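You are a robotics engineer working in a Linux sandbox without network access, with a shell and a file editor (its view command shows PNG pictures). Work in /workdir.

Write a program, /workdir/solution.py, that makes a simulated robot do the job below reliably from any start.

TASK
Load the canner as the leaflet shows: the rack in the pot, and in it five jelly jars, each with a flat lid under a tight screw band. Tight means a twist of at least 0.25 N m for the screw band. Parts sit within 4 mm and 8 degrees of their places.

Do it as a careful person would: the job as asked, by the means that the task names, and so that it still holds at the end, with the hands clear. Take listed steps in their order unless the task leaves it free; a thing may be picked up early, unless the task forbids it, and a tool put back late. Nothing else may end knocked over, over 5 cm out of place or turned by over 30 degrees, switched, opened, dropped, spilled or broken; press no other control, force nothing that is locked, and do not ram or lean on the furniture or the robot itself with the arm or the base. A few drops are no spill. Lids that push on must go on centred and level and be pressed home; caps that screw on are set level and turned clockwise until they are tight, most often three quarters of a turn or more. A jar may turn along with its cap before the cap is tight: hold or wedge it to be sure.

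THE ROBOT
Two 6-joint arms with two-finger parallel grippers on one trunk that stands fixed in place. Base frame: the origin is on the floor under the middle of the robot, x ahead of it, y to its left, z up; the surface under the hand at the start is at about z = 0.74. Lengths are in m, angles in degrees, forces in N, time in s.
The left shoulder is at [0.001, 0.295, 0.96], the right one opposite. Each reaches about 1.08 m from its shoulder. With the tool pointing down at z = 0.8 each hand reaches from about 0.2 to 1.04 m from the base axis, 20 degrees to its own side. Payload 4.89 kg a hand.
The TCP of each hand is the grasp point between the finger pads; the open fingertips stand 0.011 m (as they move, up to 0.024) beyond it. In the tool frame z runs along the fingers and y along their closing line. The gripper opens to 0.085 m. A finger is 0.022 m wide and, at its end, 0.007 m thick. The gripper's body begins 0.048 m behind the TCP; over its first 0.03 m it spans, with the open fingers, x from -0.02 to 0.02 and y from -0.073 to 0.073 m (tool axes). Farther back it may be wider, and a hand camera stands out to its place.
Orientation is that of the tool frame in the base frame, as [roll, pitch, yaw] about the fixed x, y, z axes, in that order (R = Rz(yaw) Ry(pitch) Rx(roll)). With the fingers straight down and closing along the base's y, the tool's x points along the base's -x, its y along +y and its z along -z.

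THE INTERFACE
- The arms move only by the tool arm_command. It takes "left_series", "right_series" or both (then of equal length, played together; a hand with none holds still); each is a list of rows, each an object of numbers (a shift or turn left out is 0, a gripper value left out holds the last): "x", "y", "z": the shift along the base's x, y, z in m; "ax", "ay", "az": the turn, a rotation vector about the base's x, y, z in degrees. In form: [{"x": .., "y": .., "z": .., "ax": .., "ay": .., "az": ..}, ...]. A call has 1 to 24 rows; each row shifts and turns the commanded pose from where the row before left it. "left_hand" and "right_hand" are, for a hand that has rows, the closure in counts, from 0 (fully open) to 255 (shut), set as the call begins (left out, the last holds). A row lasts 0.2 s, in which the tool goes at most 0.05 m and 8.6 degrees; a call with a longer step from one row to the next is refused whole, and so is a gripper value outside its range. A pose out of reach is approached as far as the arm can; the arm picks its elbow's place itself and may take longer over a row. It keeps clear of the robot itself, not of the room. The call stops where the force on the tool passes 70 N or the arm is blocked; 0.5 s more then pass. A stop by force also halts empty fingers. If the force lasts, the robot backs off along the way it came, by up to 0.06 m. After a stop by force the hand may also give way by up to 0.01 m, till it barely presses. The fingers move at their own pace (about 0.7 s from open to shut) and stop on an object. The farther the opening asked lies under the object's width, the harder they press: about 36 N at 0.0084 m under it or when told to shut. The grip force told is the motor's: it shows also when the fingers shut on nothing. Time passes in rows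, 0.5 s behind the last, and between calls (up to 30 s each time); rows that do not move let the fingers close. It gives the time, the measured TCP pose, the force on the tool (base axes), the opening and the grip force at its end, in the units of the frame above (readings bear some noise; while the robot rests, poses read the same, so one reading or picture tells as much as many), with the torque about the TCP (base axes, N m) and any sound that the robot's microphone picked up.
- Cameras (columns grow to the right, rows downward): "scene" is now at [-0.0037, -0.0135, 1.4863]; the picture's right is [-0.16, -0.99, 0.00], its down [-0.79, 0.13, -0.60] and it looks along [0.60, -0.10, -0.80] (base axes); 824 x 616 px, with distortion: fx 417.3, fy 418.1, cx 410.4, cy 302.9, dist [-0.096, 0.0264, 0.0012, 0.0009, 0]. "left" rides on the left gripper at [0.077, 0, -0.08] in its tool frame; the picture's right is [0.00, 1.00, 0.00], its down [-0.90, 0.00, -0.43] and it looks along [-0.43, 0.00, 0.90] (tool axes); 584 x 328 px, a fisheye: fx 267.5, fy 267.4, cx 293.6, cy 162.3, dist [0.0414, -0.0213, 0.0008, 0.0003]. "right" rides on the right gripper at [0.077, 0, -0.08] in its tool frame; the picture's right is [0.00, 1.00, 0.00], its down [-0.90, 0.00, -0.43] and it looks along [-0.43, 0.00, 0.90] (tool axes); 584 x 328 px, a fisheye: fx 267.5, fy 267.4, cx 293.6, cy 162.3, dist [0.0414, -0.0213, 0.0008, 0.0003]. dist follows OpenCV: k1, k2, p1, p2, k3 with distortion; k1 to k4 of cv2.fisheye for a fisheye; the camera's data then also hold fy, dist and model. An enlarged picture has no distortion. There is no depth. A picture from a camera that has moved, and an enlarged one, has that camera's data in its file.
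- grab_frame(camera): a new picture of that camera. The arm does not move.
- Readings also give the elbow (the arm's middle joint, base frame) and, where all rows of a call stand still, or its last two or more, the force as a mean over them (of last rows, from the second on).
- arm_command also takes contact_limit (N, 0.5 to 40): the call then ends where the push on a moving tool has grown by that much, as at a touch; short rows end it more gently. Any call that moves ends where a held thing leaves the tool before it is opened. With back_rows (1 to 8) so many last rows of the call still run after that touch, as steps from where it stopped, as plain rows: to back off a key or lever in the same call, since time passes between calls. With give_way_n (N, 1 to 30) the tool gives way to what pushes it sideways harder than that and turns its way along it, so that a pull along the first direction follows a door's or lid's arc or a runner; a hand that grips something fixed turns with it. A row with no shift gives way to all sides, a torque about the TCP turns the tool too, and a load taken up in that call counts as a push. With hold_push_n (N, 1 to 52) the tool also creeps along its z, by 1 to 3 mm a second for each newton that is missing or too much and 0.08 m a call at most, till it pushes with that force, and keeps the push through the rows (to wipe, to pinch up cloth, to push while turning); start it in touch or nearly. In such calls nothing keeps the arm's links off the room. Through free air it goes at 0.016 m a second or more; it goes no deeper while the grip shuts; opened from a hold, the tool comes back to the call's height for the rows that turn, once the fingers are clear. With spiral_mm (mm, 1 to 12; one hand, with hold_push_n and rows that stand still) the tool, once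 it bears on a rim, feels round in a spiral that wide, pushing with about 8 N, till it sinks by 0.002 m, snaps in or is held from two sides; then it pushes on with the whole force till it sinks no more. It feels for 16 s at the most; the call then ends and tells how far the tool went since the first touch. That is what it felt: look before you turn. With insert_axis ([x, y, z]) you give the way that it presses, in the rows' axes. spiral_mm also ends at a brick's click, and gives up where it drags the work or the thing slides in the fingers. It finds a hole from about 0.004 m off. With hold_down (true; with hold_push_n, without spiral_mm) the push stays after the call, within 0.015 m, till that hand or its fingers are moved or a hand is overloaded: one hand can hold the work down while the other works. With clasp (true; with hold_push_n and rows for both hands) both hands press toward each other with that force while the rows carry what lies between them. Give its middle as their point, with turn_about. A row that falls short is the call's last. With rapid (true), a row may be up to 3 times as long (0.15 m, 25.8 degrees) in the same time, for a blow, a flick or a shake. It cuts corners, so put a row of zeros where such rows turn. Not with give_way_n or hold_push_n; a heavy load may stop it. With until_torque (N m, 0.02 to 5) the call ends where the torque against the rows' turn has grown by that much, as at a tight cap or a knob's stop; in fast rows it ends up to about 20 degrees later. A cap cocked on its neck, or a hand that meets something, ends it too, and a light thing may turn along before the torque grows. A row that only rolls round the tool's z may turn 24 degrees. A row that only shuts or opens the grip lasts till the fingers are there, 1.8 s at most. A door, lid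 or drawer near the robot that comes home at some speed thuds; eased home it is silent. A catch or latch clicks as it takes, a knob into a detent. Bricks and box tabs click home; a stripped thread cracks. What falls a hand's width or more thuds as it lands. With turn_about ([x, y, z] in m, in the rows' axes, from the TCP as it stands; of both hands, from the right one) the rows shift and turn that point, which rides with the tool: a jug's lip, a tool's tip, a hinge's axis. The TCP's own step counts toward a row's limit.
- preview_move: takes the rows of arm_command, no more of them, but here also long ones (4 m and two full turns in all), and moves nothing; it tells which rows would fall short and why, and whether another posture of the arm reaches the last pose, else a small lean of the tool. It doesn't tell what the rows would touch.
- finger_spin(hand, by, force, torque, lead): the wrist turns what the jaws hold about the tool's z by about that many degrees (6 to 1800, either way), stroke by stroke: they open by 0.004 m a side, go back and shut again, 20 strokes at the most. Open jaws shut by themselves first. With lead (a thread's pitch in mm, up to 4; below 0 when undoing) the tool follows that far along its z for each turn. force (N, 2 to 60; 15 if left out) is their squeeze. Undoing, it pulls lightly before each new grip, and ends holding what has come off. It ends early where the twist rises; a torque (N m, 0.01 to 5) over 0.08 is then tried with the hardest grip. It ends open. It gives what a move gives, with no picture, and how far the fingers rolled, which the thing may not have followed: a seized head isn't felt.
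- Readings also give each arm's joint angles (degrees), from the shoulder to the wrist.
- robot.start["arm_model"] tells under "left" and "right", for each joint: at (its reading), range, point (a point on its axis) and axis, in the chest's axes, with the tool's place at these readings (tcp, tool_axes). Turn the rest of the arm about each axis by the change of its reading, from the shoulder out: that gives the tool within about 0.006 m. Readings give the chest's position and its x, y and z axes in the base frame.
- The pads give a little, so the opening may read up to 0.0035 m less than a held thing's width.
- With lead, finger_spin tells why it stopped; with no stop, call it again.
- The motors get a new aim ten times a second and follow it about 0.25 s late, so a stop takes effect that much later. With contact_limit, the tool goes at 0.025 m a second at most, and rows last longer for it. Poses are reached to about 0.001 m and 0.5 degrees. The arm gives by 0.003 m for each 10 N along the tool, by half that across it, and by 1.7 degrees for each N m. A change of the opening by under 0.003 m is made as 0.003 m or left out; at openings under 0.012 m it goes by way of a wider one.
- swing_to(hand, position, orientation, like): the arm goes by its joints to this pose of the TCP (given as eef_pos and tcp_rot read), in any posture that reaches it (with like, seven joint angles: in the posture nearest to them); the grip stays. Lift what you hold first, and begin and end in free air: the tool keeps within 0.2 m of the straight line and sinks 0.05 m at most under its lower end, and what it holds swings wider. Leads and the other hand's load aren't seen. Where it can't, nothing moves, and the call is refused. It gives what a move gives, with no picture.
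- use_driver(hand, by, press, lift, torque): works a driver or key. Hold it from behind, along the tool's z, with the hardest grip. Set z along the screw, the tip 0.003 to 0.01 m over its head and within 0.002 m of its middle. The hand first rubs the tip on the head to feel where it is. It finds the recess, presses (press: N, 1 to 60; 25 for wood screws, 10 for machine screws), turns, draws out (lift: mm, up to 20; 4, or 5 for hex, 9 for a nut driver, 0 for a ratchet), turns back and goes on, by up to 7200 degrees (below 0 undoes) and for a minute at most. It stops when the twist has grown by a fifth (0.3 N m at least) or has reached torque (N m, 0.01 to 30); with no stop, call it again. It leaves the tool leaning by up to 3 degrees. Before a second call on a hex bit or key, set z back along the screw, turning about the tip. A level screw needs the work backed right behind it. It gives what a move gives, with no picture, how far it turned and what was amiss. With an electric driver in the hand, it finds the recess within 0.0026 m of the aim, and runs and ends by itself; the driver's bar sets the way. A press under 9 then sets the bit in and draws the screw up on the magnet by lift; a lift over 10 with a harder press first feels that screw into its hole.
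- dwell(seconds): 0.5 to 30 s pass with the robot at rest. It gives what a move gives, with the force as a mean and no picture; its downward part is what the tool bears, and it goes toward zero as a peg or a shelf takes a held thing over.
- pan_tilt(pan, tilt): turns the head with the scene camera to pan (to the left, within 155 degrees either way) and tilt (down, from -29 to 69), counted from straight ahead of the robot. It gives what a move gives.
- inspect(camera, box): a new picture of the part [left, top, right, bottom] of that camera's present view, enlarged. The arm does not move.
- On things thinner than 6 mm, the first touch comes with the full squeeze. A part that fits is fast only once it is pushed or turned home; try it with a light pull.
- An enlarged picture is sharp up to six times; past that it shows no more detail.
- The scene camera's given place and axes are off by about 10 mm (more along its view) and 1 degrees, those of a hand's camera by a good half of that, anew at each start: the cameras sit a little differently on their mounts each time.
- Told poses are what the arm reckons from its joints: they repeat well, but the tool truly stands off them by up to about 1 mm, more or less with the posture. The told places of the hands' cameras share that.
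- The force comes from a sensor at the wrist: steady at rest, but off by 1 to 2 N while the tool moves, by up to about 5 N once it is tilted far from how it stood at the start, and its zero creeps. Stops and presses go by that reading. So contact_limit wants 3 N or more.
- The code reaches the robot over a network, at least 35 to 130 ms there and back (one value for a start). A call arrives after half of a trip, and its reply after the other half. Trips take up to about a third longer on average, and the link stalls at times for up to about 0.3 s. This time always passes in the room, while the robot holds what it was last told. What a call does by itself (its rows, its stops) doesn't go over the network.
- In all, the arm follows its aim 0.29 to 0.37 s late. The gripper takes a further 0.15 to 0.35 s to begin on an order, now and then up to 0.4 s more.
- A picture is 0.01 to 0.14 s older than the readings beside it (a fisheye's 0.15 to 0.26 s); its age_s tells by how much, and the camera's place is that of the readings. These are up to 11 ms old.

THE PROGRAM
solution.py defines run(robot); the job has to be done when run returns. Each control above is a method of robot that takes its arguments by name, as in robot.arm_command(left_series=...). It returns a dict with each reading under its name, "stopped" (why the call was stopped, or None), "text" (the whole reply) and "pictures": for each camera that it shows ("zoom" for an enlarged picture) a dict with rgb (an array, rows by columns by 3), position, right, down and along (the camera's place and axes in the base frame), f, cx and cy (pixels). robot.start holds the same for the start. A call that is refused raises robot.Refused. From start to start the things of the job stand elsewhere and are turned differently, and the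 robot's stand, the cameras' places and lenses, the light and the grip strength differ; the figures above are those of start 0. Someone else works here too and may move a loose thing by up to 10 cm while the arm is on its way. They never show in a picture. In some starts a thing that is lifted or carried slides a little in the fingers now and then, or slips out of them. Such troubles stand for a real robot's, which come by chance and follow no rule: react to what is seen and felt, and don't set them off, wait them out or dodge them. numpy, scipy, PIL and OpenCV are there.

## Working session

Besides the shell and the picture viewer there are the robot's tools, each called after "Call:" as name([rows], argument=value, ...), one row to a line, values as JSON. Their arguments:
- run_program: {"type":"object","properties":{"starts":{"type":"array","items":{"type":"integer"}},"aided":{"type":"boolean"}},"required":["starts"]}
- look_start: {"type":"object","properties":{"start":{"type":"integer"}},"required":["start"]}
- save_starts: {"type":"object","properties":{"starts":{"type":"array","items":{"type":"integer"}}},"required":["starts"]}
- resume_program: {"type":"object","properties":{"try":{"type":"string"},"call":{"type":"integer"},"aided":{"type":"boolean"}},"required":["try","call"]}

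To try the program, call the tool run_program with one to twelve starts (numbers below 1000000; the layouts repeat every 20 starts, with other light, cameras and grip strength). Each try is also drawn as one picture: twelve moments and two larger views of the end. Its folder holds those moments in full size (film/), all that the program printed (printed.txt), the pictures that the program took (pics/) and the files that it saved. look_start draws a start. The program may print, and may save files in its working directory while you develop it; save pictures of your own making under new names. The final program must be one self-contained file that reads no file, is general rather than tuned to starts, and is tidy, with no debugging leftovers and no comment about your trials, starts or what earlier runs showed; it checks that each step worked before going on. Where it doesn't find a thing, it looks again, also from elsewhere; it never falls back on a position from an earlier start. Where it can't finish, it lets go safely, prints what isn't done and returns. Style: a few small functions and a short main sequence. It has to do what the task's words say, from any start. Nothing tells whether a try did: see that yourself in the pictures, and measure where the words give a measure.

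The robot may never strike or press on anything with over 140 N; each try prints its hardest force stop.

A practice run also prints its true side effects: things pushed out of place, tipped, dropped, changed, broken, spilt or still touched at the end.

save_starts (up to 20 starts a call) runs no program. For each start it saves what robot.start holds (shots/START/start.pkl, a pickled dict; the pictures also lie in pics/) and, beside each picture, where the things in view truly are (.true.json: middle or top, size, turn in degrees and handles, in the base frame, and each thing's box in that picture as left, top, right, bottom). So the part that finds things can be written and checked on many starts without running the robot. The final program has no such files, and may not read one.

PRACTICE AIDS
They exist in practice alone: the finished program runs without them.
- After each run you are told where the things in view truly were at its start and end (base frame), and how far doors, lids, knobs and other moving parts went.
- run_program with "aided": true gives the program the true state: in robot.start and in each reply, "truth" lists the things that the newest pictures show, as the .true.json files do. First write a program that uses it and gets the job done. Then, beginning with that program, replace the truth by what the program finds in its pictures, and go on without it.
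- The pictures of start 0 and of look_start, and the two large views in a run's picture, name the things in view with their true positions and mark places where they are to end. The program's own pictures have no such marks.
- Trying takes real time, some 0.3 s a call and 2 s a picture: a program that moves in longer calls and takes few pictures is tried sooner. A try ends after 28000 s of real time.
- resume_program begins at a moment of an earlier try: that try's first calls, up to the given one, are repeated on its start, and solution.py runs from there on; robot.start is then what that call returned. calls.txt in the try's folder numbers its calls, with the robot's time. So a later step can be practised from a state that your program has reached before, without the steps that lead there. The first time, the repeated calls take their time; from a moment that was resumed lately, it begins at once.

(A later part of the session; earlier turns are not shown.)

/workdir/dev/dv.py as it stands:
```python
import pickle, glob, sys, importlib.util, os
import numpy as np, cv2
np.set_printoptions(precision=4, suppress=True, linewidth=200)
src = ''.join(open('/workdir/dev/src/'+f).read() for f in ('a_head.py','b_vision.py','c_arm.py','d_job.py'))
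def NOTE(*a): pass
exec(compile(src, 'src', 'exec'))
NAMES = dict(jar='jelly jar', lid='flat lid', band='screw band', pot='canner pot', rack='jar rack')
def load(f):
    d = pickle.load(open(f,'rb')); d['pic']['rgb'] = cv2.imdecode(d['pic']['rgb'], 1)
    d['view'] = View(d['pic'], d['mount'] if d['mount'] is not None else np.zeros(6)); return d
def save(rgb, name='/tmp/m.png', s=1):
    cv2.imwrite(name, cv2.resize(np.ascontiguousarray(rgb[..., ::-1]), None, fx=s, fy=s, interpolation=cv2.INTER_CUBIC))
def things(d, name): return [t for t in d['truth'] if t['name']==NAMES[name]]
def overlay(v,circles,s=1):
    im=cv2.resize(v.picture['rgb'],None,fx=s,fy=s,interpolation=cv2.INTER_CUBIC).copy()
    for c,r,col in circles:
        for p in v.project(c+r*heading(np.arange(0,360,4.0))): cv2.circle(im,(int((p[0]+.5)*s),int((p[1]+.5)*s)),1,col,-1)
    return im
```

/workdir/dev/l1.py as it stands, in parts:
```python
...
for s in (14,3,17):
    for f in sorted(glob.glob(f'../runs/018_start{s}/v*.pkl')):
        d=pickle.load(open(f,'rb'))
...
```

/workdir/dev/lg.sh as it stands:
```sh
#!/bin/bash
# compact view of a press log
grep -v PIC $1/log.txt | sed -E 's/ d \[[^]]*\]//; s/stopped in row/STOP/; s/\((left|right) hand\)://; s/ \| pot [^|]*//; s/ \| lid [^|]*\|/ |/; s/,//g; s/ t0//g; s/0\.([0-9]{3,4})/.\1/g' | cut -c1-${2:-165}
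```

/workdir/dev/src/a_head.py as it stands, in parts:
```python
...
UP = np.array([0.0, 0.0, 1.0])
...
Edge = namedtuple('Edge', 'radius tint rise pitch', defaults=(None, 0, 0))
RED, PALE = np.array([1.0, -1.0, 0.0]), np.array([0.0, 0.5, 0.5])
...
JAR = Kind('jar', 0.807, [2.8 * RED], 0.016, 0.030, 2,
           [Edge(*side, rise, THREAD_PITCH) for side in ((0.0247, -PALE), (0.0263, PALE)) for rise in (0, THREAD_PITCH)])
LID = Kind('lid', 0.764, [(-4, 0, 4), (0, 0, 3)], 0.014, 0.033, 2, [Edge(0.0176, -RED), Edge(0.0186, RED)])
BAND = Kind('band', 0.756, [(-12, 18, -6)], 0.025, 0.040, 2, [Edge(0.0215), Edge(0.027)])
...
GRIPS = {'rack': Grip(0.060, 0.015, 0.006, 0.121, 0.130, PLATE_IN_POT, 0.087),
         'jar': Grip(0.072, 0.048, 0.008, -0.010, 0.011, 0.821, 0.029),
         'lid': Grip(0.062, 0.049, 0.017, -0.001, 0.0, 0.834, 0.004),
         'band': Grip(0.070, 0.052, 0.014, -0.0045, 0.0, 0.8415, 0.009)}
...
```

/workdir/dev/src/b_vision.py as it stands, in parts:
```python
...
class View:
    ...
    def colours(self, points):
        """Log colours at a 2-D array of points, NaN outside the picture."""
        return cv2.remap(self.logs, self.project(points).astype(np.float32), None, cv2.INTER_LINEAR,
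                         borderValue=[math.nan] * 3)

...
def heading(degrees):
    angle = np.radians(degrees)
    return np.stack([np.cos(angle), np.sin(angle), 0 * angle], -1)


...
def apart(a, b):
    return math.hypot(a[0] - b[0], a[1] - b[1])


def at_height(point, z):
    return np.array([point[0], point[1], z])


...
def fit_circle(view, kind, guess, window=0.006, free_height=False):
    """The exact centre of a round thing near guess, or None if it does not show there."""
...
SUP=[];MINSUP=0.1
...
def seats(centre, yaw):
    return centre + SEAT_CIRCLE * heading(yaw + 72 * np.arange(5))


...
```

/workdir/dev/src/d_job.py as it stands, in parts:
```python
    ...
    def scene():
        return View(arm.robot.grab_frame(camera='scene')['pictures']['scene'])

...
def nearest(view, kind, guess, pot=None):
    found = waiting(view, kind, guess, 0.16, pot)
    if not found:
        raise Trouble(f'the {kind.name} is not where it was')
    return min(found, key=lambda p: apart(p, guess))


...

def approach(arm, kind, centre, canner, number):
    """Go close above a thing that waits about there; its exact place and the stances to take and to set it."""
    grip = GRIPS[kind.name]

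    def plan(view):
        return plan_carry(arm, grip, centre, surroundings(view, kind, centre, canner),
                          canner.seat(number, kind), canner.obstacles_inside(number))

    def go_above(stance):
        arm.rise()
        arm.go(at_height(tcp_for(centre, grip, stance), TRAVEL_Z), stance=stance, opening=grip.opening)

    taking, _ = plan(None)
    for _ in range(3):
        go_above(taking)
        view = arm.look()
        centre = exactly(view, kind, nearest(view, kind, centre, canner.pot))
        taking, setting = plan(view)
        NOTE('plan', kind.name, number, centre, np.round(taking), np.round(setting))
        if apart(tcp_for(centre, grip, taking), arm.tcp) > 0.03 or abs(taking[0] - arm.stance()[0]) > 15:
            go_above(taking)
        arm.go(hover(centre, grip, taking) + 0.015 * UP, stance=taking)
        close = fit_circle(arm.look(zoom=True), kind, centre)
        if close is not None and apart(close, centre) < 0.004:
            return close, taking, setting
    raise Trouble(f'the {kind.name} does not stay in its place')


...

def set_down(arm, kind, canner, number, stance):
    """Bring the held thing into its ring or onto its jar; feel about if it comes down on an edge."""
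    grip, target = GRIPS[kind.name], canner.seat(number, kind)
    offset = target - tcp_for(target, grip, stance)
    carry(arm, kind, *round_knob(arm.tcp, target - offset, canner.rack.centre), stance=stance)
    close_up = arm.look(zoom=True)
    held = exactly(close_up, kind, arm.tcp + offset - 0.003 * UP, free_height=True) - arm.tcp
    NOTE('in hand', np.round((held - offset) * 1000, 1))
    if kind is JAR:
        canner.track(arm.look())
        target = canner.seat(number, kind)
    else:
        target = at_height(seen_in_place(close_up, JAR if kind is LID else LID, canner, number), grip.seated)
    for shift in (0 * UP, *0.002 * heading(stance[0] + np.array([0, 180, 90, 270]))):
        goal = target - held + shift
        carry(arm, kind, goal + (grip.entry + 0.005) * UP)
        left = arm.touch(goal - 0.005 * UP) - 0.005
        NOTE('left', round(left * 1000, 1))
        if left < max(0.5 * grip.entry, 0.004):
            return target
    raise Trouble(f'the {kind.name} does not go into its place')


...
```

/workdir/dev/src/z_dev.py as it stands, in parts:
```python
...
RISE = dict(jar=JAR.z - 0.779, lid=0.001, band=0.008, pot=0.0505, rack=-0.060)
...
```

```bash
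cd /workdir/runs; grep -E "#|TRUE|Error|real" 020_start0/log.txt | sed -E 's/ \| pot [^|]*//; s/\| rack (\[[^]]*\]).*/| rack \1/; s/, 0.793//; s/,//g' | cut -c1-230; ../dev/lg.sh 020_start0 190 | grep -E "contact_limit': 14|spiral"
```

```text
   TRUE jar [0.558 -0.163] y-104 t0 | lid [0.558 -0.162 0.833] y-39 t0 | band [0.558 -0.163 0.833] y-10 t0| rack [0.617 -0.112 0.814]
  # offset 0 1 [0.  0.6 7. ]
   TRUE jar [0.558 -0.162] y-104 t0 | lid [0.558 -0.163 0.833] y-40 t0 | band [0.559 -0.162 0.841] y-10 t9| rack [0.617 -0.112 0.814]
  #  pushed [-0.2  1.2 -0.8]
   TRUE jar [0.558 -0.162] y-104 t0 | lid [0.558 -0.162 0.833] y-37 t0 | band [0.558 -0.162 0.833] y-12 t0| rack [0.618 -0.112 0.814]
   TRUE jar [0.558 -0.162] y-104 t0 | lid [0.558 -0.162 0.833] y-37 t0 | band [0.558 -0.162 0.833] y-12 t0| rack [0.618 -0.112 0.814]
  # offset 1 0 [ 1.  -0.1 -3.9]
   TRUE jar [0.56 -0.162] y-104 t0 | lid [0.56 -0.162 0.833] y-36 t0 | band [0.56 -0.162 0.835] y-12 t0| rack [0.619 -0.112 0.814]
   TRUE jar [0.56 -0.162] y-104 t0 | lid [0.56 -0.162 0.833] y-36 t0 | band [0.56 -0.162 0.833] y-12 t0| rack [0.619 -0.112 0.814]
  # offset 0 -1 [ 0.1 -1.2  0.3]
   TRUE jar [0.56 -0.163] y-104 t0 | lid [0.56 -0.163 0.833] y-36 t0 | band [0.56 -0.163 0.833] y-12 t0| rack [0.619 -0.112 0.814]
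   TRUE jar [0.56 -0.163] y-104 t0 | lid [0.56 -0.163 0.833] y-36 t0 | band [0.56 -0.163 0.833] y-12 t0| rack [0.619 -0.112 0.814]
  # offset -1 0 [-1.   0.3 10.1]
   TRUE jar [0.559 -0.162] y-104 t0 | lid [0.56 -0.163 0.833] y-35 t0 | band [0.559 -0.163 0.843] y-12 t0| rack [0.619 -0.112 0.814]
  #  pushed [-0.3 -0.2  0.4]
   TRUE jar [0.559 -0.163] y-104 t0 | lid [0.559 -0.164 0.833] y-32 t0 | band [0.559 -0.163 0.833] y-12 t0| rack [0.619 -0.112 0.814]
   TRUE jar [0.559 -0.163] y-104 t0 | lid [0.559 -0.164 0.833] y-32 t0 | band [0.559 -0.163 0.833] y-12 t0| rack [0.619 -0.112 0.814]
  # offset 0 1.6 [ 0.1  1.  -0.4]
   TRUE jar [0.559 -0.162] y-104 t0 | lid [0.559 -0.162 0.833] y-32 t0 | band [0.559 -0.162 0.833] y-12 t0| rack [0.619 -0.112 0.814]
   TRUE jar [0.559 -0.162] y-104 t0 | lid [0.559 -0.162 0.833] y-32 t0 | band [0.559 -0.162 0.833] y-12 t0| rack [0.619 -0.112 0.814]
  # offset 0 -1.6 [-0.3 -2.   9.3]
   TRUE jar [0.559 -0.162] y-104 t0 | lid [0.56 -0.162 0.833] y-32 t0 | band [0.559 -0.164 0.843] y-12 t3| rack [0.619 -0.112 0.814]
  #  pushed [ 0.2 -2.1 -0.8]
   TRUE jar [0.56 -0.164] y-104 t0 | lid [0.559 -0.163 0.833] y-34 t0 | band [0.56 -0.164 0.833] y-17 t0| rack [0.619 -0.114 0.814]
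   TRUE jar [0.56 -0.164] y-105 t0 | lid [0.559 -0.163 0.833] y-34 t0 | band [0.56 -0.164 0.833] y-17 t0| rack [0.619 -0.114 0.814]
  # offset 1.6 0 [0.9 0.  2.1]
   TRUE jar [0.559 -0.164] y-105 t0 | lid [0.56 -0.163 0.833] y-34 t0 | band [0.56 -0.164 0.841] y-17 t0| rack [0.619 -0.114 0.814]
  #  pushed [ 1.2  0.  -5.4]
   TRUE jar [0.56 -0.164] y-105 t0 | lid [0.56 -0.164 0.833] y-33 t0 | band [0.56 -0.164 0.833] y-17 t0| rack [0.619 -0.114 0.814]
   TRUE jar [0.561 -0.164] y-104 t0 | lid [0.56 -0.164 0.833] y-33 t0 | band [0.561 -0.164 0.833] y-17 t0| rack [0.619 -0.114 0.814]
  # offset -1.6 0 [-1.9 -0.2 -0.3]
   TRUE jar [0.559 -0.164] y-105 t0 | lid [0.559 -0.163 0.833] y-34 t0 | band [0.559 -0.164 0.833] y-17 t0| rack [0.618 -0.113 0.814]
   TRUE jar [0.559 -0.164] y-105 t0 | lid [0.559 -0.163 0.833] y-34 t0 | band [0.559 -0.164 0.833] y-17 t0| rack [0.618 -0.113 0.814]
  # offset 0 2.2 [-0.2  2.1  9.1]
   TRUE jar [0.56 -0.163] y-105 t0 | lid [0.56 -0.163 0.833] y-34 t0 | band [0.558 -0.162 0.843] y-17 t1| rack [0.618 -0.113 0.814]
  #  pushed [0.3 2.2 5.5]
   TRUE jar [0.56 -0.163] y-105 t0 | lid [0.56 -0.164 0.833] y-35 t0 | band [0.559 -0.162 0.841] y-19 t5| rack [0.618 -0.113 0.814]
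  #  spiral [ 2.3  0.5 -3.1] clock: 199.5
   TRUE jar [0.561 -0.164] y-101 t0 | lid [0.56 -0.164 0.833] y-32 t0 | band [0.561 -0.164 0.833] y-21 t0| rack [0.62 -0.113 0.814]
   TRUE jar [0.561 -0.164] y-101 t0 | lid [0.56 -0.164 0.833] y-32 t0 | band [0.561 -0.164 0.833] y-22 t0| rack [0.62 -0.113 0.814]
  # offset 0 -2.2 [ 0.4 -2.6 -2.7]
   TRUE jar [0.561 -0.167] y-101 t0 | lid [0.562 -0.167 0.833] y-32 t0 | band [0.561 -0.167 0.834] y-22 t0| rack [0.619 -0.115 0.814]
   TRUE jar [0.561 -0.167] y-101 t0 | lid [0.562 -0.167 0.833] y-32 t0 | band [0.561 -0.167 0.833] y-22 t0| rack [0.619 -0.115 0.814]
  # offset 2.2 0 [1.6 0.3 1. ]
   TRUE jar [0.563 -0.166] y-101 t1 | lid [0.563 -0.166 0.834] y-32 t1 | band [0.563 -0.166 0.834] y-22 t1| rack [0.621 -0.115 0.814]
   TRUE jar [0.563 -0.166] y-101 t0 | lid [0.563 -0.167 0.833] y-32 t0 | band [0.563 -0.166 0.833] y-22 t0| rack [0.621 -0.115 0.814]
  # offset -2.2 0 [-2.   0.7  0.2]
   TRUE jar [0.561 -0.166] y-101 t0 | lid [0.561 -0.166 0.833] y-32 t0 | band [0.561 -0.166 0.833] y-22 t0| rack [0.621 -0.115 0.814]
   TRUE jar [0.561 -0.166] y-101 t0 | lid [0.561 -0.166 0.833] y-32 t0 | band [0.561 -0.166 0.833] y-22 t0| rack [0.621 -0.115 0.814]
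real time 638.9808473587036 cpu 1.508102208
   7  112.8 l 8 {'contact_limit': 14} [.5582 -.1608 .8469] [179.9 0.2 -100.1] F [-1.8 1.3 11.2] T [0.06 0.0 0.01] w .0591 24.4   
  30  137.5 l 10 {'contact_limit': 14} [.5594 -.1614 .8481] [-180.0 0.1 -100.0] F [0.6 0.2 2.1] T [-0.11 0.01 0.01] w .0591 35.9 STOP 10  the force on the tool changed by as much as was aske
  46  154.5 l 9 {'contact_limit': 14} [.5597 -.1623 .8469] [-179.9 0.0 -100.0] F [-1.4 2.1 11.5] T [-0.05 0.08 0.0] w .0588 34.2   
  55  164.9 l 6 {'contact_limit': 14} [.5605 -.1613 .8423] [-180.0 0.1 -100.0] F [0.3 -0.2 0.8] T [0.07 0.08 0.02] w .0588 35.2   
  71  181.0 l 9 {'contact_limit': 14} [.5591 -.1594 .8532] [-179.9 -0.2 -99.9] F [-0.3 -0.3 0.8] T [0.04 -0.04 -0.01] w .0588 29.2 STOP 8  the force on the tool changed by as much as was ask
  73  199.5 l 2 {'hold_push_n': 10 'spiral_mm': 3} [.5611 -.1611 .8446] [179.4 0.1 -101.0] F [-0.32 -0.26 6.69] T [0.16 0.25 -0.02] w .0585 34.9   
  #  spiral [ 2.3  0.5 -3.1] clock: 199.5
```

```bash
cd /workdir/dev; cat > l2.py <<'E'
exec(open('dv.py').read())
R='../runs/018_start17/v%04d.pkl'
ims=[]
for n in (141,147,152):
    d=load(R%n); ims.append(d['pic']['rgb'])
row2=[cv2.resize(load(f)['pic']['rgb'],(876,492)) for f in (R%139, sorted(glob.glob('../runs/018_start3/v*.pkl'))[-1])]
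save(np.vstack([np.hstack(ims),np.hstack(row2)]))
rs=np.arange(0.016,0.028,0.0004)
print(np.round(rs*1000,1))
for n in (141,156,171,186,212,147,162,177,192,203,218,152,167,182,197,223):
    d=load(R%n); v=d['view']
    t=min(things(d,'lid'),key=lambda t:np.linalg.norm(np.array(t['centre'])-d['p']))
    c=fit_circle(v,LID,np.array(t['centre'])+0.001*UP)
    col=v.colours(c+rs[:,None,None]*heading(np.arange(0,360,3.0)))
    red=np.nanmean(col@RED,1); w=(red-np.median(red)).clip(0)[:12]
    print(n,'r %.2f'%((w@rs[:12])/w.sum()*1000),np.round(np.nanmedian(col@PALE,1)[14:],1))
E
python3 l2.py
```

```text
[16.  16.4 16.8 17.2 17.6 18.  18.4 18.8 19.2 19.6 20.  20.4 20.8 21.2 21.6 22.  22.4 22.8 23.2 23.6 24.  24.4 24.8 25.2 25.6 26.  26.4 26.8 27.2 27.6]
141 r 18.70 [5.4 5.4 5.4 5.4 5.4 5.4 5.4 5.3 5.3 5.3 5.  4.8 4.7 4.7 4.7 4.7]
156 r 18.73 [5.5 5.5 5.5 5.5 5.5 5.5 5.5 5.5 5.4 5.4 5.  4.9 4.8 4.8 4.7 4.7]
171 r 18.75 [5.5 5.5 5.5 5.5 5.5 5.5 5.5 5.5 5.5 5.4 5.3 5.  4.9 4.9 4.9 4.9]
186 r 18.75 [5.5 5.5 5.5 5.5 5.5 5.5 5.5 5.4 5.4 5.4 5.1 4.9 4.9 4.9 5.  5. ]
212 r 18.75 [5.4 5.4 5.4 5.4 5.4 5.4 5.4 5.4 5.4 5.4 5.  4.9 4.8 4.9 4.9 4.9]
147 r 18.63 [5.5 5.5 5.5 5.5 5.5 5.5 5.5 5.5 5.1 5.  5.  4.8 4.6 4.6 4.6 4.6]
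162 r 18.55 [5.4 5.4 5.4 5.4 5.4 5.4 5.4 5.3 5.  4.9 5.  4.5 4.4 4.4 4.5 4.5]
177 r 18.67 [5.4 5.4 5.4 5.4 5.4 5.4 5.4 5.4 5.1 5.1 4.8 4.6 4.4 4.2 4.1 4.1]
192 r 18.62 [5.4 5.4 5.4 5.4 5.4 5.4 5.5 5.4 5.1 5.1 4.8 4.5 4.3 4.  4.  4. ]
203 r 18.72 [5.4 5.4 5.4 5.4 5.4 5.4 5.4 5.4 5.1 5.  4.7 4.5 4.5 4.3 4.  3.9]
218 r 18.71 [5.3 5.3 5.3 5.3 5.3 5.3 5.3 5.2 5.  4.8 4.6 4.5 4.5 4.4 4.4 4.4]
152 r 18.66 [5.5 5.5 5.5 5.5 5.5 5.5 5.5 5.5 5.5 5.4 4.9 4.5 4.1 4.1 3.9 3.9]
167 r 18.61 [5.6 5.6 5.6 5.6 5.6 5.6 5.6 5.6 5.5 5.4 5.1 4.8 4.4 4.1 4.1 4.1]
182 r 18.64 [5.5 5.5 5.5 5.5 5.5 5.5 5.5 5.4 5.4 5.3 5.1 4.8 4.5 4.4 4.5 4.5]
197 r 18.64 [5.5 5.5 5.5 5.5 5.5 5.5 5.5 5.5 5.5 5.4 5.  4.7 4.5 4.4 4.4 4.4]
223 r 18.64 [5.4 5.4 5.4 5.4 5.4 5.4 5.4 5.4 5.4 4.9 4.7 4.4 4.  3.7 3.5 3.5]
```

View /tmp/m.png

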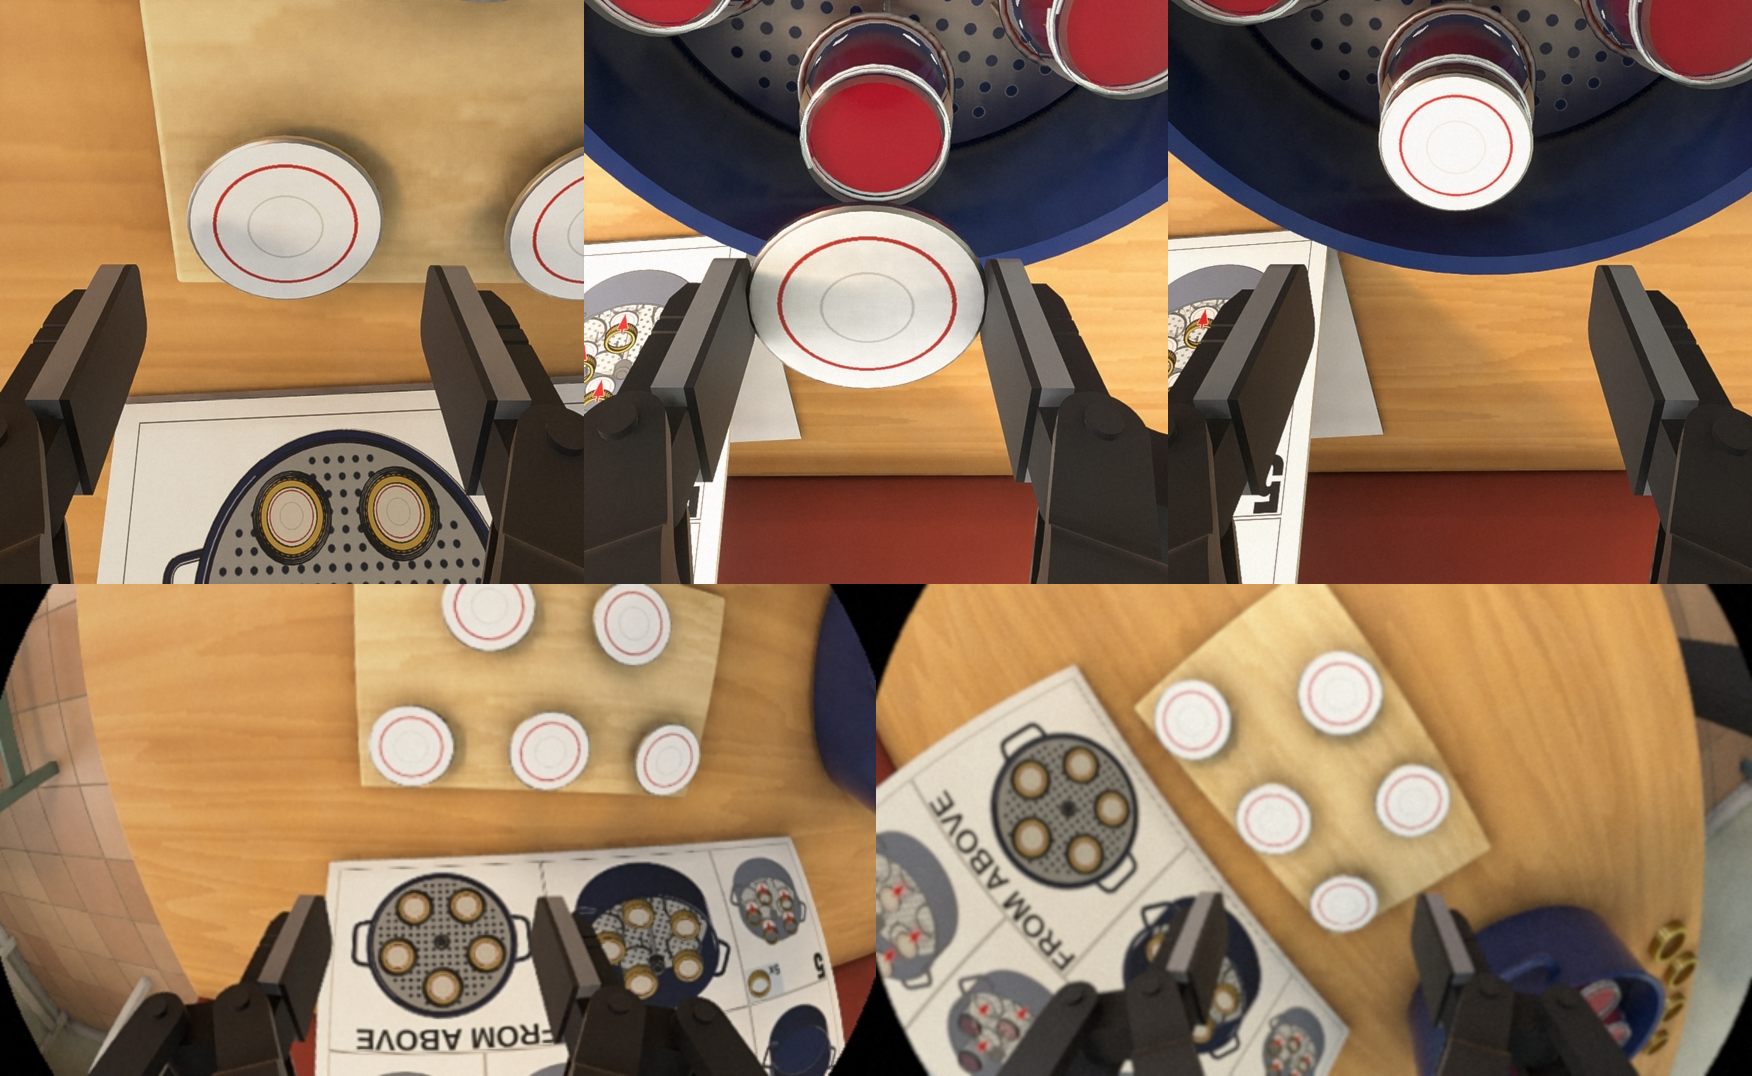

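```bash
cd /workdir; ls shots | tr '\n' ' '; ls shots/1 shots/1/pics; cat > dev/l5.py <<'E'
import json,glob,numpy as np
for s in range(20):
    T=[]
    for f in glob.glob(f'/workdir/shots/{s}/pics/*scene.true.json'):
        j=json.load(open(f)); T=j if isinstance(j,list) else j.get('things',j)
    out=[]
    for n in ('canner pot','jar rack','jelly jar','flat lid','screw band'):
        P=np.array([t['centre'][:2] for t in T if t['name']==n])
        if not len(P): out.append(n[-4:]+' none'); continue
        dl=np.hypot(*(P-[0.06,0.42]).T).max(); dr=np.hypot(*(P-[0.06,-0.42]).T).max()
        out.append('%s%d y%+.2f..%+.2f L%.2f R%.2f'%(n[-4:],len(P),P[:,1].min(),P[:,1].max(),dl,dr) if len(P)>1 else '%s %s L%.2f R%.2f'%(n[-4:],P[0].round(2),dl,dr))
    print(s,' | '.join(out))
E
python3 dev/l5.py
```

```text
0 1 10 11 12 13 14 15 16 17 18 19 2 3 4 5 6 7 8 9 shots/1:
pics
start.pkl

shots/1/pics:
000_left.json
000_left.png
000_left.true.json
000_right.json
000_right.png
000_right.true.json
000_scene.json
000_scene.png
000_scene.true.json
0  pot [ 0.62 -0.11] L0.77 R0.64 | rack [0.64 0.23] L0.61 R0.87 |  jar5 y-0.63..-0.21 L1.13 R0.47 |  lid5 y-0.52..-0.35 L1.15 R0.67 | band4 y-0.11..+0.43 L0.63 R0.99
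1  pot [ 0.81 -0.01] L0.86 R0.85 | rack [0.89 0.32] L0.83 R1.11 |  jar5 y-0.55..-0.11 L1.11 R0.66 |  lid5 y-0.43..-0.26 L1.17 R0.84 | band4 y+0.02..+0.52 L0.68 R1.11
2  pot [0.64 0.02] L0.71 R0.73 | rack [0.66 0.41] L0.61 R1.03 |  jar5 y-0.50..-0.02 L1.06 R0.58 |  lid5 y-0.38..-0.20 L1.03 R0.70 | band4 y+0.07..+0.35 L0.51 R0.86
3  pot [0.7  0.01] L0.76 R0.77 | rack [0.68 0.31] L0.63 R0.96 |  jar5 y-0.48..-0.03 L1.01 R0.58 |  lid5 y-0.39..-0.22 L1.10 R0.76 | band4 y+0.07..+0.36 L0.56 R0.90
4  pot [ 0.71 -0.02] L0.79 R0.76 | rack [0.81 0.32] L0.75 R1.05 |  jar5 y-0.52..-0.10 L1.06 R0.55 |  lid5 y-0.42..-0.25 L1.12 R0.76 | band4 y+0.02..+0.39 L0.60 R0.95
5  pot [0.76 0.08] L0.78 R0.86 | rack [0.87 0.46] L0.81 R1.20 |  jar5 y-0.48..-0.06 L1.02 R0.62 |  lid5 y-0.33..-0.16 L1.07 R0.84 | band4 y+0.11..+0.38 L0.61 R0.96
6  pot [0.76 0.06] L0.79 R0.85 | rack [0.83 0.38] L0.77 R1.11 |  jar5 y-0.47..-0.04 L1.09 R0.62 |  lid5 y-0.37..-0.20 L1.09 R0.79 | band4 y+0.08..+0.36 L0.60 R0.96
7  pot [0.76 0.09] L0.78 R0.86 | rack [0.92 0.45] L0.86 R1.22 |  jar5 y-0.43..+0.01 L0.99 R0.65 |  lid5 y-0.35..-0.18 L1.11 R0.82 | band4 y+0.12..+0.51 L0.55 R1.06
8  pot [0.64 0.  ] L0.72 R0.72 | rack [0.76 0.29] L0.71 R1.00 |  jar5 y-0.50..-0.02 L1.02 R0.56 |  lid5 y-0.42..-0.25 L1.07 R0.67 | band4 y+0.07..+0.36 L0.53 R0.87
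9  pot [ 0.76 -0.08] L0.86 R0.78 | rack [0.8 0.3] L0.75 R1.03 |  jar5 y-0.54..-0.15 L1.10 R0.58 |  lid5 y-0.49..-0.32 L1.18 R0.78 | band4 y-0.05..+0.24 L0.69 R0.82
10  pot [0.6  0.12] L0.62 R0.76 | rack [0.64 0.4 ] L0.58 R1.00 |  jar5 y-0.45..-0.07 L0.95 R0.62 |  lid5 y-0.35..-0.18 L0.99 R0.65 | band4 y+0.00..+0.39 L0.54 R0.87
11  pot [ 0.67 -0.05] L0.77 R0.72 | rack [0.76 0.31] L0.71 R1.01 |  jar5 y-0.58..-0.16 L1.07 R0.49 |  lid5 y-0.47..-0.29 L1.10 R0.67 | band4 y-0.06..+0.40 L0.62 R0.94
12  pot [0.78 0.01] L0.83 R0.84 | rack [0.96 0.31] L0.90 R1.16 |  jar5 y-0.48..-0.05 L1.04 R0.66 |  lid5 y-0.39..-0.22 L1.15 R0.86 | band4 y+0.14..+0.41 L0.64 R1.04
13  pot [ 0.77 -0.09] L0.87 R0.79 | rack [0.85 0.32] L0.79 R1.08 |  jar5 y-0.54..-0.12 L1.10 R0.59 |  lid5 y-0.48..-0.31 L1.18 R0.76 | band4 y-0.03..+0.20 L0.70 R0.84
14  pot [ 0.59 -0.07] L0.73 R0.64 | rack [0.73 0.27] L0.69 R0.97 |  jar5 y-0.48..-0.15 L0.98 R0.44 |  lid5 y-0.46..-0.29 L1.07 R0.64 | band4 y-0.06..+0.26 L0.58 R0.76
15  pot [ 0.74 -0.14] L0.88 R0.74 | rack [0.89 0.21] L0.86 R1.04 |  jar5 y-0.65..-0.28 L1.24 R0.67 |  lid5 y-0.54..-0.38 L1.21 R0.78 | band4 y-0.15..+0.20 L0.73 R0.86
16  pot [ 0.64 -0.08] L0.76 R0.67 | rack [0.72 0.31] L0.67 R0.98 |  jar5 y-0.55..-0.14 L1.05 R0.47 |  lid5 y-0.47..-0.30 L1.10 R0.67 | band4 y-0.05..+0.23 L0.59 R0.77
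17  pot [ 0.81 -0.07] L0.89 R0.83 | rack [0.9  0.38] L0.84 R1.16 |  jar5 y-0.62..-0.17 L1.25 R0.72 |  lid5 y-0.51..-0.34 L1.26 R0.86 | band4 y-0.02..+0.26 L0.70 R0.88
18  pot [ 0.64 -0.12] L0.79 R0.65 | rack [0.69 0.26] L0.65 R0.93 |  jar5 y-0.65..-0.17 L1.16 R0.50 |  lid5 y-0.56..-0.39 L1.18 R0.68 | band4 y-0.08..+0.23 L0.62 R0.76
19  pot [0.72 0.02] L0.77 R0.79 | rack [0.8  0.36] L0.75 R1.08 |  jar5 y-0.38..-0.10 L0.96 R0.58 |  lid5 y-0.38..-0.21 L1.10 R0.76 | band4 y-0.00..+0.41 L0.61 R0.96
```

```bash
cd /workdir/dev; cat > l6.py <<'E'
exec(open('dv.py').read())
LID=LID._replace(edges=[Edge(0.0182,-2*RED),Edge(0.0192,2*RED)])
KS=dict(jar=JAR,lid=LID,band=BAND); RISE = dict(jar=JAR.z - 0.779, lid=0.001, band=0.008)
MINSUP=-1
import collections
S=collections.defaultdict(list)
for s in (14,3,17):
  for f in sorted(glob.glob(f'../runs/018_start{s}/v*.pkl')):
    d=load(f); v=d['view']; st=d['stack'][-1]
    if d['cam']=='scene' or not d['truth'] or int(f[-8:-4])>270: continue
    if st=='approach':
        for k in KS:
            for t in things(d,k):
                c=np.array(t['centre'])+RISE[k]*UP
                if apart(c,d['p'])<0.04 and c[2]<0.815:
                    if not d['zoom']:
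                        e=nearest(v,KS[k],c)-c; S[k,'spot err'].append(round(np.linalg.norm(e)*1000,1))
                    g=fit_circle(v,KS[k],c+[0.004,-0.005,0],window=0.01); S[k,'table',d['zoom']].append((round(float(SUP[0]),2),round(apart(g,c)*1000,1)))
    if st in('place','set_down') and d['zoom']:
        r=things(d,'rack')[0]
        seat=min(seats(np.array(r['centre']),r['yaw']+90),key=lambda p:apart(p,d['p']))
        for k in KS:
            c=at_height(seat,GRIPS[k].seated)
            there=[t for t in things(d,k) if apart(t['centre'],c)<0.01 and t['centre'][2]<0.84]
            if k=='jar' and [t for t in things(d,'lid') if apart(t['centre'],c)<0.01 and t['centre'][2]<0.84]: k2='jar+lid'
            else: k2=k
            g=fit_circle(v,KS[k],c,window=0.01)
            S[k2,st,bool(there)].append((round(float(SUP[0]),2),round(apart(g,there[0]['centre'])*1000,1)) if there else round(float(SUP[0]),2))
for k in sorted(S,key=str): print(k,str([x if isinstance(x,tuple) else float(x) for x in S[k]]).replace(', ',' '))
E
time python3 l6.py
```

```text
('band', 'place', False) [0.68 0.64 0.65 0.67 0.63 0.68 0.65 0.68 0.65 0.66 0.69 0.71 0.71 0.71 0.61 0.62 0.61 0.64 0.65 0.64 0.63]
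('band', 'set_down', False) [0.37 0.36 0.39 0.42 0.39 0.41 0.46 0.52 0.5 0.49 0.44 0.44 0.44 0.48 0.45 0.68 0.72 0.62 0.64 0.66 0.7 0.69 0.66]
('jar', 'place', True) [(0.62 0.1) (0.56 1.4) (0.62 0.7) (0.63 0.8) (0.64 0.4) (0.53 1.7) (0.64 0.8) (0.65 0.9) (0.64 1.2) (0.65 1.6) (0.74 0.5) (0.63 0.5) (0.69 1.0) (0.72 1.4) (0.73 0.4)]
('jar', 'set_down', False) [0.3 0.14 0.37 0.12 0.4 0.13 0.42 0.35 0.15 0.16 0.18 0.44 0.42 0.38 0.13]
('jar', 'set_down', True) [(0.77 0.9) (0.78 0.6) (0.64 0.8) (0.61 1.1) (0.62 1.5) (0.7 0.2)]
('jar', 'spot err') [4.0 4.0 1.4 5.2 5.2 1.8 5.2 3.4 3.4 4.0 2.6 4.6 1.8 2.8 0.9]
('jar', 'table', False) [(0.42 0.8) (0.46 1.3) (0.48 1.1) (0.43 0.7) (0.44 0.6) (0.41 1.1) (0.33 0.5) (0.32 1.6) (0.37 1.8) (0.45 1.5) (0.55 0.1) (0.47 1.4) (0.51 1.3) (0.57 0.8) (0.58 0.2)]
('jar', 'table', True) [(0.65 0.4) (0.52 0.4) (0.56 1.5) (0.64 1.0) (0.68 1.4) (0.5 2.1) (0.66 0.9) (0.64 0.6) (0.61 1.2) (0.63 1.8) (0.74 1.0) (0.57 0.5) (0.65 1.1) (0.64 1.4) (0.69 1.2)]
('jar+lid', 'place', True) [(0.31 6.2) (0.33 6.7) (0.31 5.2) (0.32 7.1) (0.31 6.4) (0.38 5.7)]
('jar+lid', 'set_down', True) [(0.29 8.4) (0.32 10.1)]
('lid', 'place', False) [0.3 0.31 0.3 0.3 0.29 0.31 0.31 0.3 0.31 0.31 0.28 0.3 0.28 0.29 0.28]
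('lid', 'place', True) [(1.0 1.0) (1.0 0.7) (0.99 1.0) (1.0 0.8) (1.0 1.0) (1.0 0.7)]
('lid', 'set_down', False) [0.15 0.14 0.14 0.22 0.22 0.13 0.15 0.19 0.19 0.14 0.18 0.15 0.16 0.16 0.19 0.31 0.29 0.31 0.29 0.32 0.32]
('lid', 'set_down', True) [(1.0 1.4) (1.0 1.2)]
('lid', 'spot err') [3.2 3.2 3.2 3.2 3.2 3.1 3.1 1.5 1.5]
('lid', 'table', False) [(0.15 1.3) (0.16 1.0) (0.17 0.9) (0.16 1.0) (0.32 1.0) (0.36 0.7) (0.33 0.8) (0.35 0.9) (0.31 0.5)]
('lid', 'table', True) [(1.0 1.5) (1.0 1.5) (1.0 1.2) (1.0 1.7) (1.0 0.8)]
real	0m8.151s
user	0m7.720s
sys	0m0.364s
```

```bash
cd /workdir/runs; for s in 3 14 17; do echo == $s; grep -E "handles|rack off|fit rack|fit pot" 018_start$s/log.txt | head -16 | cut -c1-150; done; sed -n 28,52p 018_start3/log.txt | sed 's/,//g' | cut -c1-170
```

```text
== 3
     fit rack [0.6788 0.3075 0.75  ] 93.2 192 err [-0.2 -4.5  0. ] 0.2
     fit rack [0.6789 0.3067 0.75  ] 93.2 195 err [-0.1 -5.3  0. ] 0.2
     fit rack [0.6832 0.3084 0.75  ] 93.1 186 err [ 4.2 -3.6  0. ] 0.1
     fit rack [0.676  0.3121 0.75  ] 93.2 191 err [-3.   0.1  0. ] 0.2
     fit rack [0.6782 0.3088 0.75  ] 93.2 188 err [-0.8 -3.2  0. ] 0.2
     fit pot {'window': 0.015} [0.7002 0.0064 0.841 ] sup 0.62 spot [2.57] err(away,side,z) [ 0.4 -0.5  0.5] tilt 0
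     handles 92.0 err -1
     fit rack [0.6796 0.3113 0.75  ] 93.4 186 err [ 0.6 -0.7  0. ] 0.4
     fit pot {'window': 0.015} [0.7    0.0065 0.841 ] sup 0.47 spot [1.72] err(away,side,z) [ 0.2 -0.4  0.5] tilt 0
     handles 93.0 err 0
     fit rack [0.7015 0.0056 0.754 ] 79.4 204 err [ 0.5 -0.4  0. ] 0.4
  # rack off [ 0.0015 -0.0009 -0.087 ] 4.409112956979115
     fit rack [0.7018 0.0075 0.754 ] 79.0 168 err [0.8 1.5 0. ] -0.0
     fit rack [0.6999 0.0079 0.754 ] 78.8 175 err [-1.1  1.9  0. ] -0.2
     fit rack [0.7041 0.005  0.754 ] 79.0 183 err [ 3.1 -1.   0. ] -0.0
     fit rack [0.7036 0.0069 0.754 ] 78.9 169 err [2.6 0.9 0. ] -0.1
== 14
     fit rack [0.7353 0.2669 0.75  ] 53.2 190 err [ 2.3 -5.1  0. ] 0.2
     fit rack [0.7355 0.2675 0.75  ] 53.2 192 err [ 2.5 -4.5  0. ] 0.2
     fit rack [0.7383 0.2738 0.75  ] 53.2 179 err [5.3 1.8 0. ] 0.2
     fit rack [0.7277 0.2693 0.75  ] 53.2 180 err [-5.3 -2.7  0. ] 0.2
     fit rack [0.7343 0.2674 0.75  ] 53.2 183 err [ 1.3 -4.6  0. ] 0.2
     fit pot {'window': 0.015} [ 0.5925 -0.0722  0.841 ] sup 0.61 spot [2.63] err(away,side,z) [-0.8  0.5  0.5] tilt 0
     handles 93.0 err 1
     fit rack [0.7322 0.273  0.75  ] 53.5 185 err [-0.8  1.   0. ] 0.5
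     fit rack [0.7324 0.2729 0.75  ] 53.5 189 err [-0.6  0.9  0. ] 0.5
     fit pot {'window': 0.015} [ 0.5921 -0.072   0.841 ] sup 0.50 spot [1.89] err(away,side,z) [-1.3  0.3  0.5] tilt 0
     handles 92.0 err 0
     fit rack [ 0.5927 -0.0727  0.754 ] 2.7 185 err [-0.3  1.3  0. ] -0.3
  # rack off [ 0.0006 -0.0007 -0.087 ] 0.7449848100350778
     fit rack [ 0.5921 -0.0797  0.754 ] 2.3 164 err [-0.9 -5.7  0. ] -0.7
     fit rack [ 0.597  -0.0746  0.754 ] 2.3 166 err [ 4.  -0.6  0. ] -0.7
     fit rack [ 0.5879 -0.074   0.754 ] 2.4 171 err [-5.1  0.   0. ] -0.6
== 17
     fit rack [0.9026 0.3777 0.75  ] -14.3 194 err [3.6 2.7 0. ] -1.3
     fit rack [0.9025 0.3765 0.75  ] -14.3 195 err [3.5 1.5 0. ] -1.3
     fit rack [0.8965 0.3801 0.75  ] -14.3 181 err [-2.5  5.1  0. ] -1.3
     fit rack [0.9032 0.3716 0.75  ] -14.2 186 err [ 4.2 -3.4  0. ] -1.2
     fit rack [0.9037 0.3797 0.75  ] -14.2 184 err [4.7 4.7 0. ] -1.2
     fit pot {'window': 0.015} [ 0.8063 -0.0655  0.841 ] sup 0.60 spot [2.76] err(away,side,z) [-1.4  0.8  0.5] tilt 0
     handles 81.0 err 0
     fit rack [0.8983 0.3752 0.75  ] -13.6 171 err [-0.7  0.2  0. ] -0.6
     fit pot {'window': 0.015} [ 0.8058 -0.0661  0.841 ] sup 0.56 spot [1.95] err(away,side,z) [-1.5  0.4  0.5] tilt 0
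     handles 81.0 err 0
     fit rack [ 0.8076 -0.0652  0.754 ] -8.9 195 err [-0.4 -0.2  0. ] 0.1
  # rack off [ 0.0019  0.0008 -0.087 ] 0.06507952006737128
     fit pot {'window': 0.015} [ 0.8057 -0.0661  0.841 ] sup 0.60 spot [1.94] err(away,side,z) [-1.5  0.3  0.5] tilt 0
     handles 81.0 err 0
     fit rack [ 0.8059 -0.0662  0.754 ] -9.0 192 err [-0.1 -0.2  0. ] -0.0
  # rack off [ 0.0001 -0.0001 -0.087 ] -0.03459496265593032
  19   25.5 l 2 {'hand': 76} [0.6801 0.3115 0.8998] d [ 0.5  0.2 -0.2] [179.7 -0.2 -177.6] F [-0.3 -0.2 -0.2] T [0.02 -0.04 0.03] w 0.0605 0.0   
  20   27.3 l 6 {'contact_limit': 4} [0.6792 0.3115 0.8774] d [-0.4  0.2  0.4] [-179.8 -0.2 -177.6] F [-0.2 -0.4 0.0] T [0.07 -0.01 0.03] w 0.0605 0.1   
  21   28.8 l 1 {'hand': 211} [0.6793 0.3115 0.8775] d [0.1 0.  0.1] [-179.8 -0.2 -177.6] F [-0.18 -0.23 0.25] T [0.22 0.06 0.0] w 0.028 30.8   
  22   30.2 l 4  [0.6792 0.3114 0.9948] d [-0.1 -0.1 -0.2] [-179.8 -0.3 -177.6] F [-0.1 -0.4 -3.5] T [0.06 -0.02 0.01] w 0.028 30.6   
  23   32.5 l 8  [0.7002 0.006 0.9947] d [-0.  -0.4 -0.3] [179.8 0.2 163.1] F [0.2 0.4 -3.7] T [-0.06 0.04 0.01] w 0.0275 30.7   
  24   34.8 l 8 {'contact_limit': 4} [0.7005 0.0067 0.9626] d [ 0.3  0.3 -0.4] [179.8 0.2 163.1] F [-0.2 0.0 -2.3] T [0.0 -0.03 0.02] w 0.0275 30.7   
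  25   36.0 l 3  [0.7001 0.0065 0.9014] d [-0.1  0.1  0.4] [-180.0 -0.2 163.1] F [0.3 -0.2 -2.9] T [0.04 0.05 0.0] w 0.0275 31.3   
  26   37.7 l 6 {'contact_limit': 4} [0.7004 0.0062 0.8856] d [ 0.2 -0.2  8.6] [-180.0 -0.2 163.1] F [-0.4 -0.2 -1.7] T [0.06 -0.06 0.05] w 0.0275 31.0 stopped in row 5 (
  27   39.1 l 1 {'hand': 76} [0.7004 0.0062 0.8857] d [0.  0.  0.1] [-180.0 -0.2 163.1] F [-0.07 -0.19 -0.13] T [0.05 0.01 0.02] w 0.06 0.1   
  28   40.2 l 2  [0.7005 0.0063 0.9248] d [ 0.1  0.1 -0.2] [-180.0 -0.2 163.1] F [0.1 -0.1 -0.5] T [0.01 0.02 0.02] w 0.06 0.1   
  29   41.4 l 3  [0.6998 0.0065 1.0002] d [-0.4  0.1  0.2] [-179.9 0.1 157.5] F [-0.2 -0.3 -0.3] T [0.04 -0.02 0.0] w 0.06 0.1   
  30 PIC left grab centre_rack/look_from
     fit pot {'window': 0.015} [0.7    0.0065 0.841 ] sup 0.47 spot [1.72] err(awaysidez) [ 0.2 -0.4  0.5] tilt 0
     handles 93.0 err 0
     fit rack [0.7015 0.0056 0.754 ] 79.4 204 err [ 0.5 -0.4  0. ] 0.4
  # rack off [ 0.0015 -0.0009 -0.087 ] 4.409112956979115
  31   44.7 l 12  [0.45 0.4192 1.1003] d [ 0.  -0.8  0.3] [-179.9 0.0 179.9] F [0.1 -0.5 -0.4] T [0.08 0.01 0.02] w 0.06 0.0   
  32   48.1 r 14  [0.6771 0.0614 1.0002] d [-0.4  0.8  0.2] [-180.0 -0.1 -152.0] F [-0.4 -0.7 0.1] T [0.09 -0.07 0.02] w 0.0851 0.0   
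  33 PIC right grab calibrate/look_from
     fit rack [0.7018 0.0075 0.754 ] 79.0 168 err [0.8 1.5 0. ] -0.0
  34   51.0 r 10  [0.7023 0.0054 0.9245] d [ 0.8 -0.2 -0.5] [179.9 -0.1 -81.3] F [-0.4 -0.3 0.2] T [0.05 -0.09 0.01] w 0.0851 0.1   
  35 PIC right grab calibrate/look_from
     fit rack [0.6999 0.0079 0.754 ] 78.8 175 err [-1.1  1.9  0. ] -0.2
  36   55.9 r 20  [0.7019 0.0056 0.9243] d [ 0.4 -0.  -0.7] [-179.9 -0.1 128.5] F [-0.5 0.3 0.2] T [-0.03 -0.08 0.01] w 0.0851 0.0   
  37 PIC right grab calibrate/look_from
```

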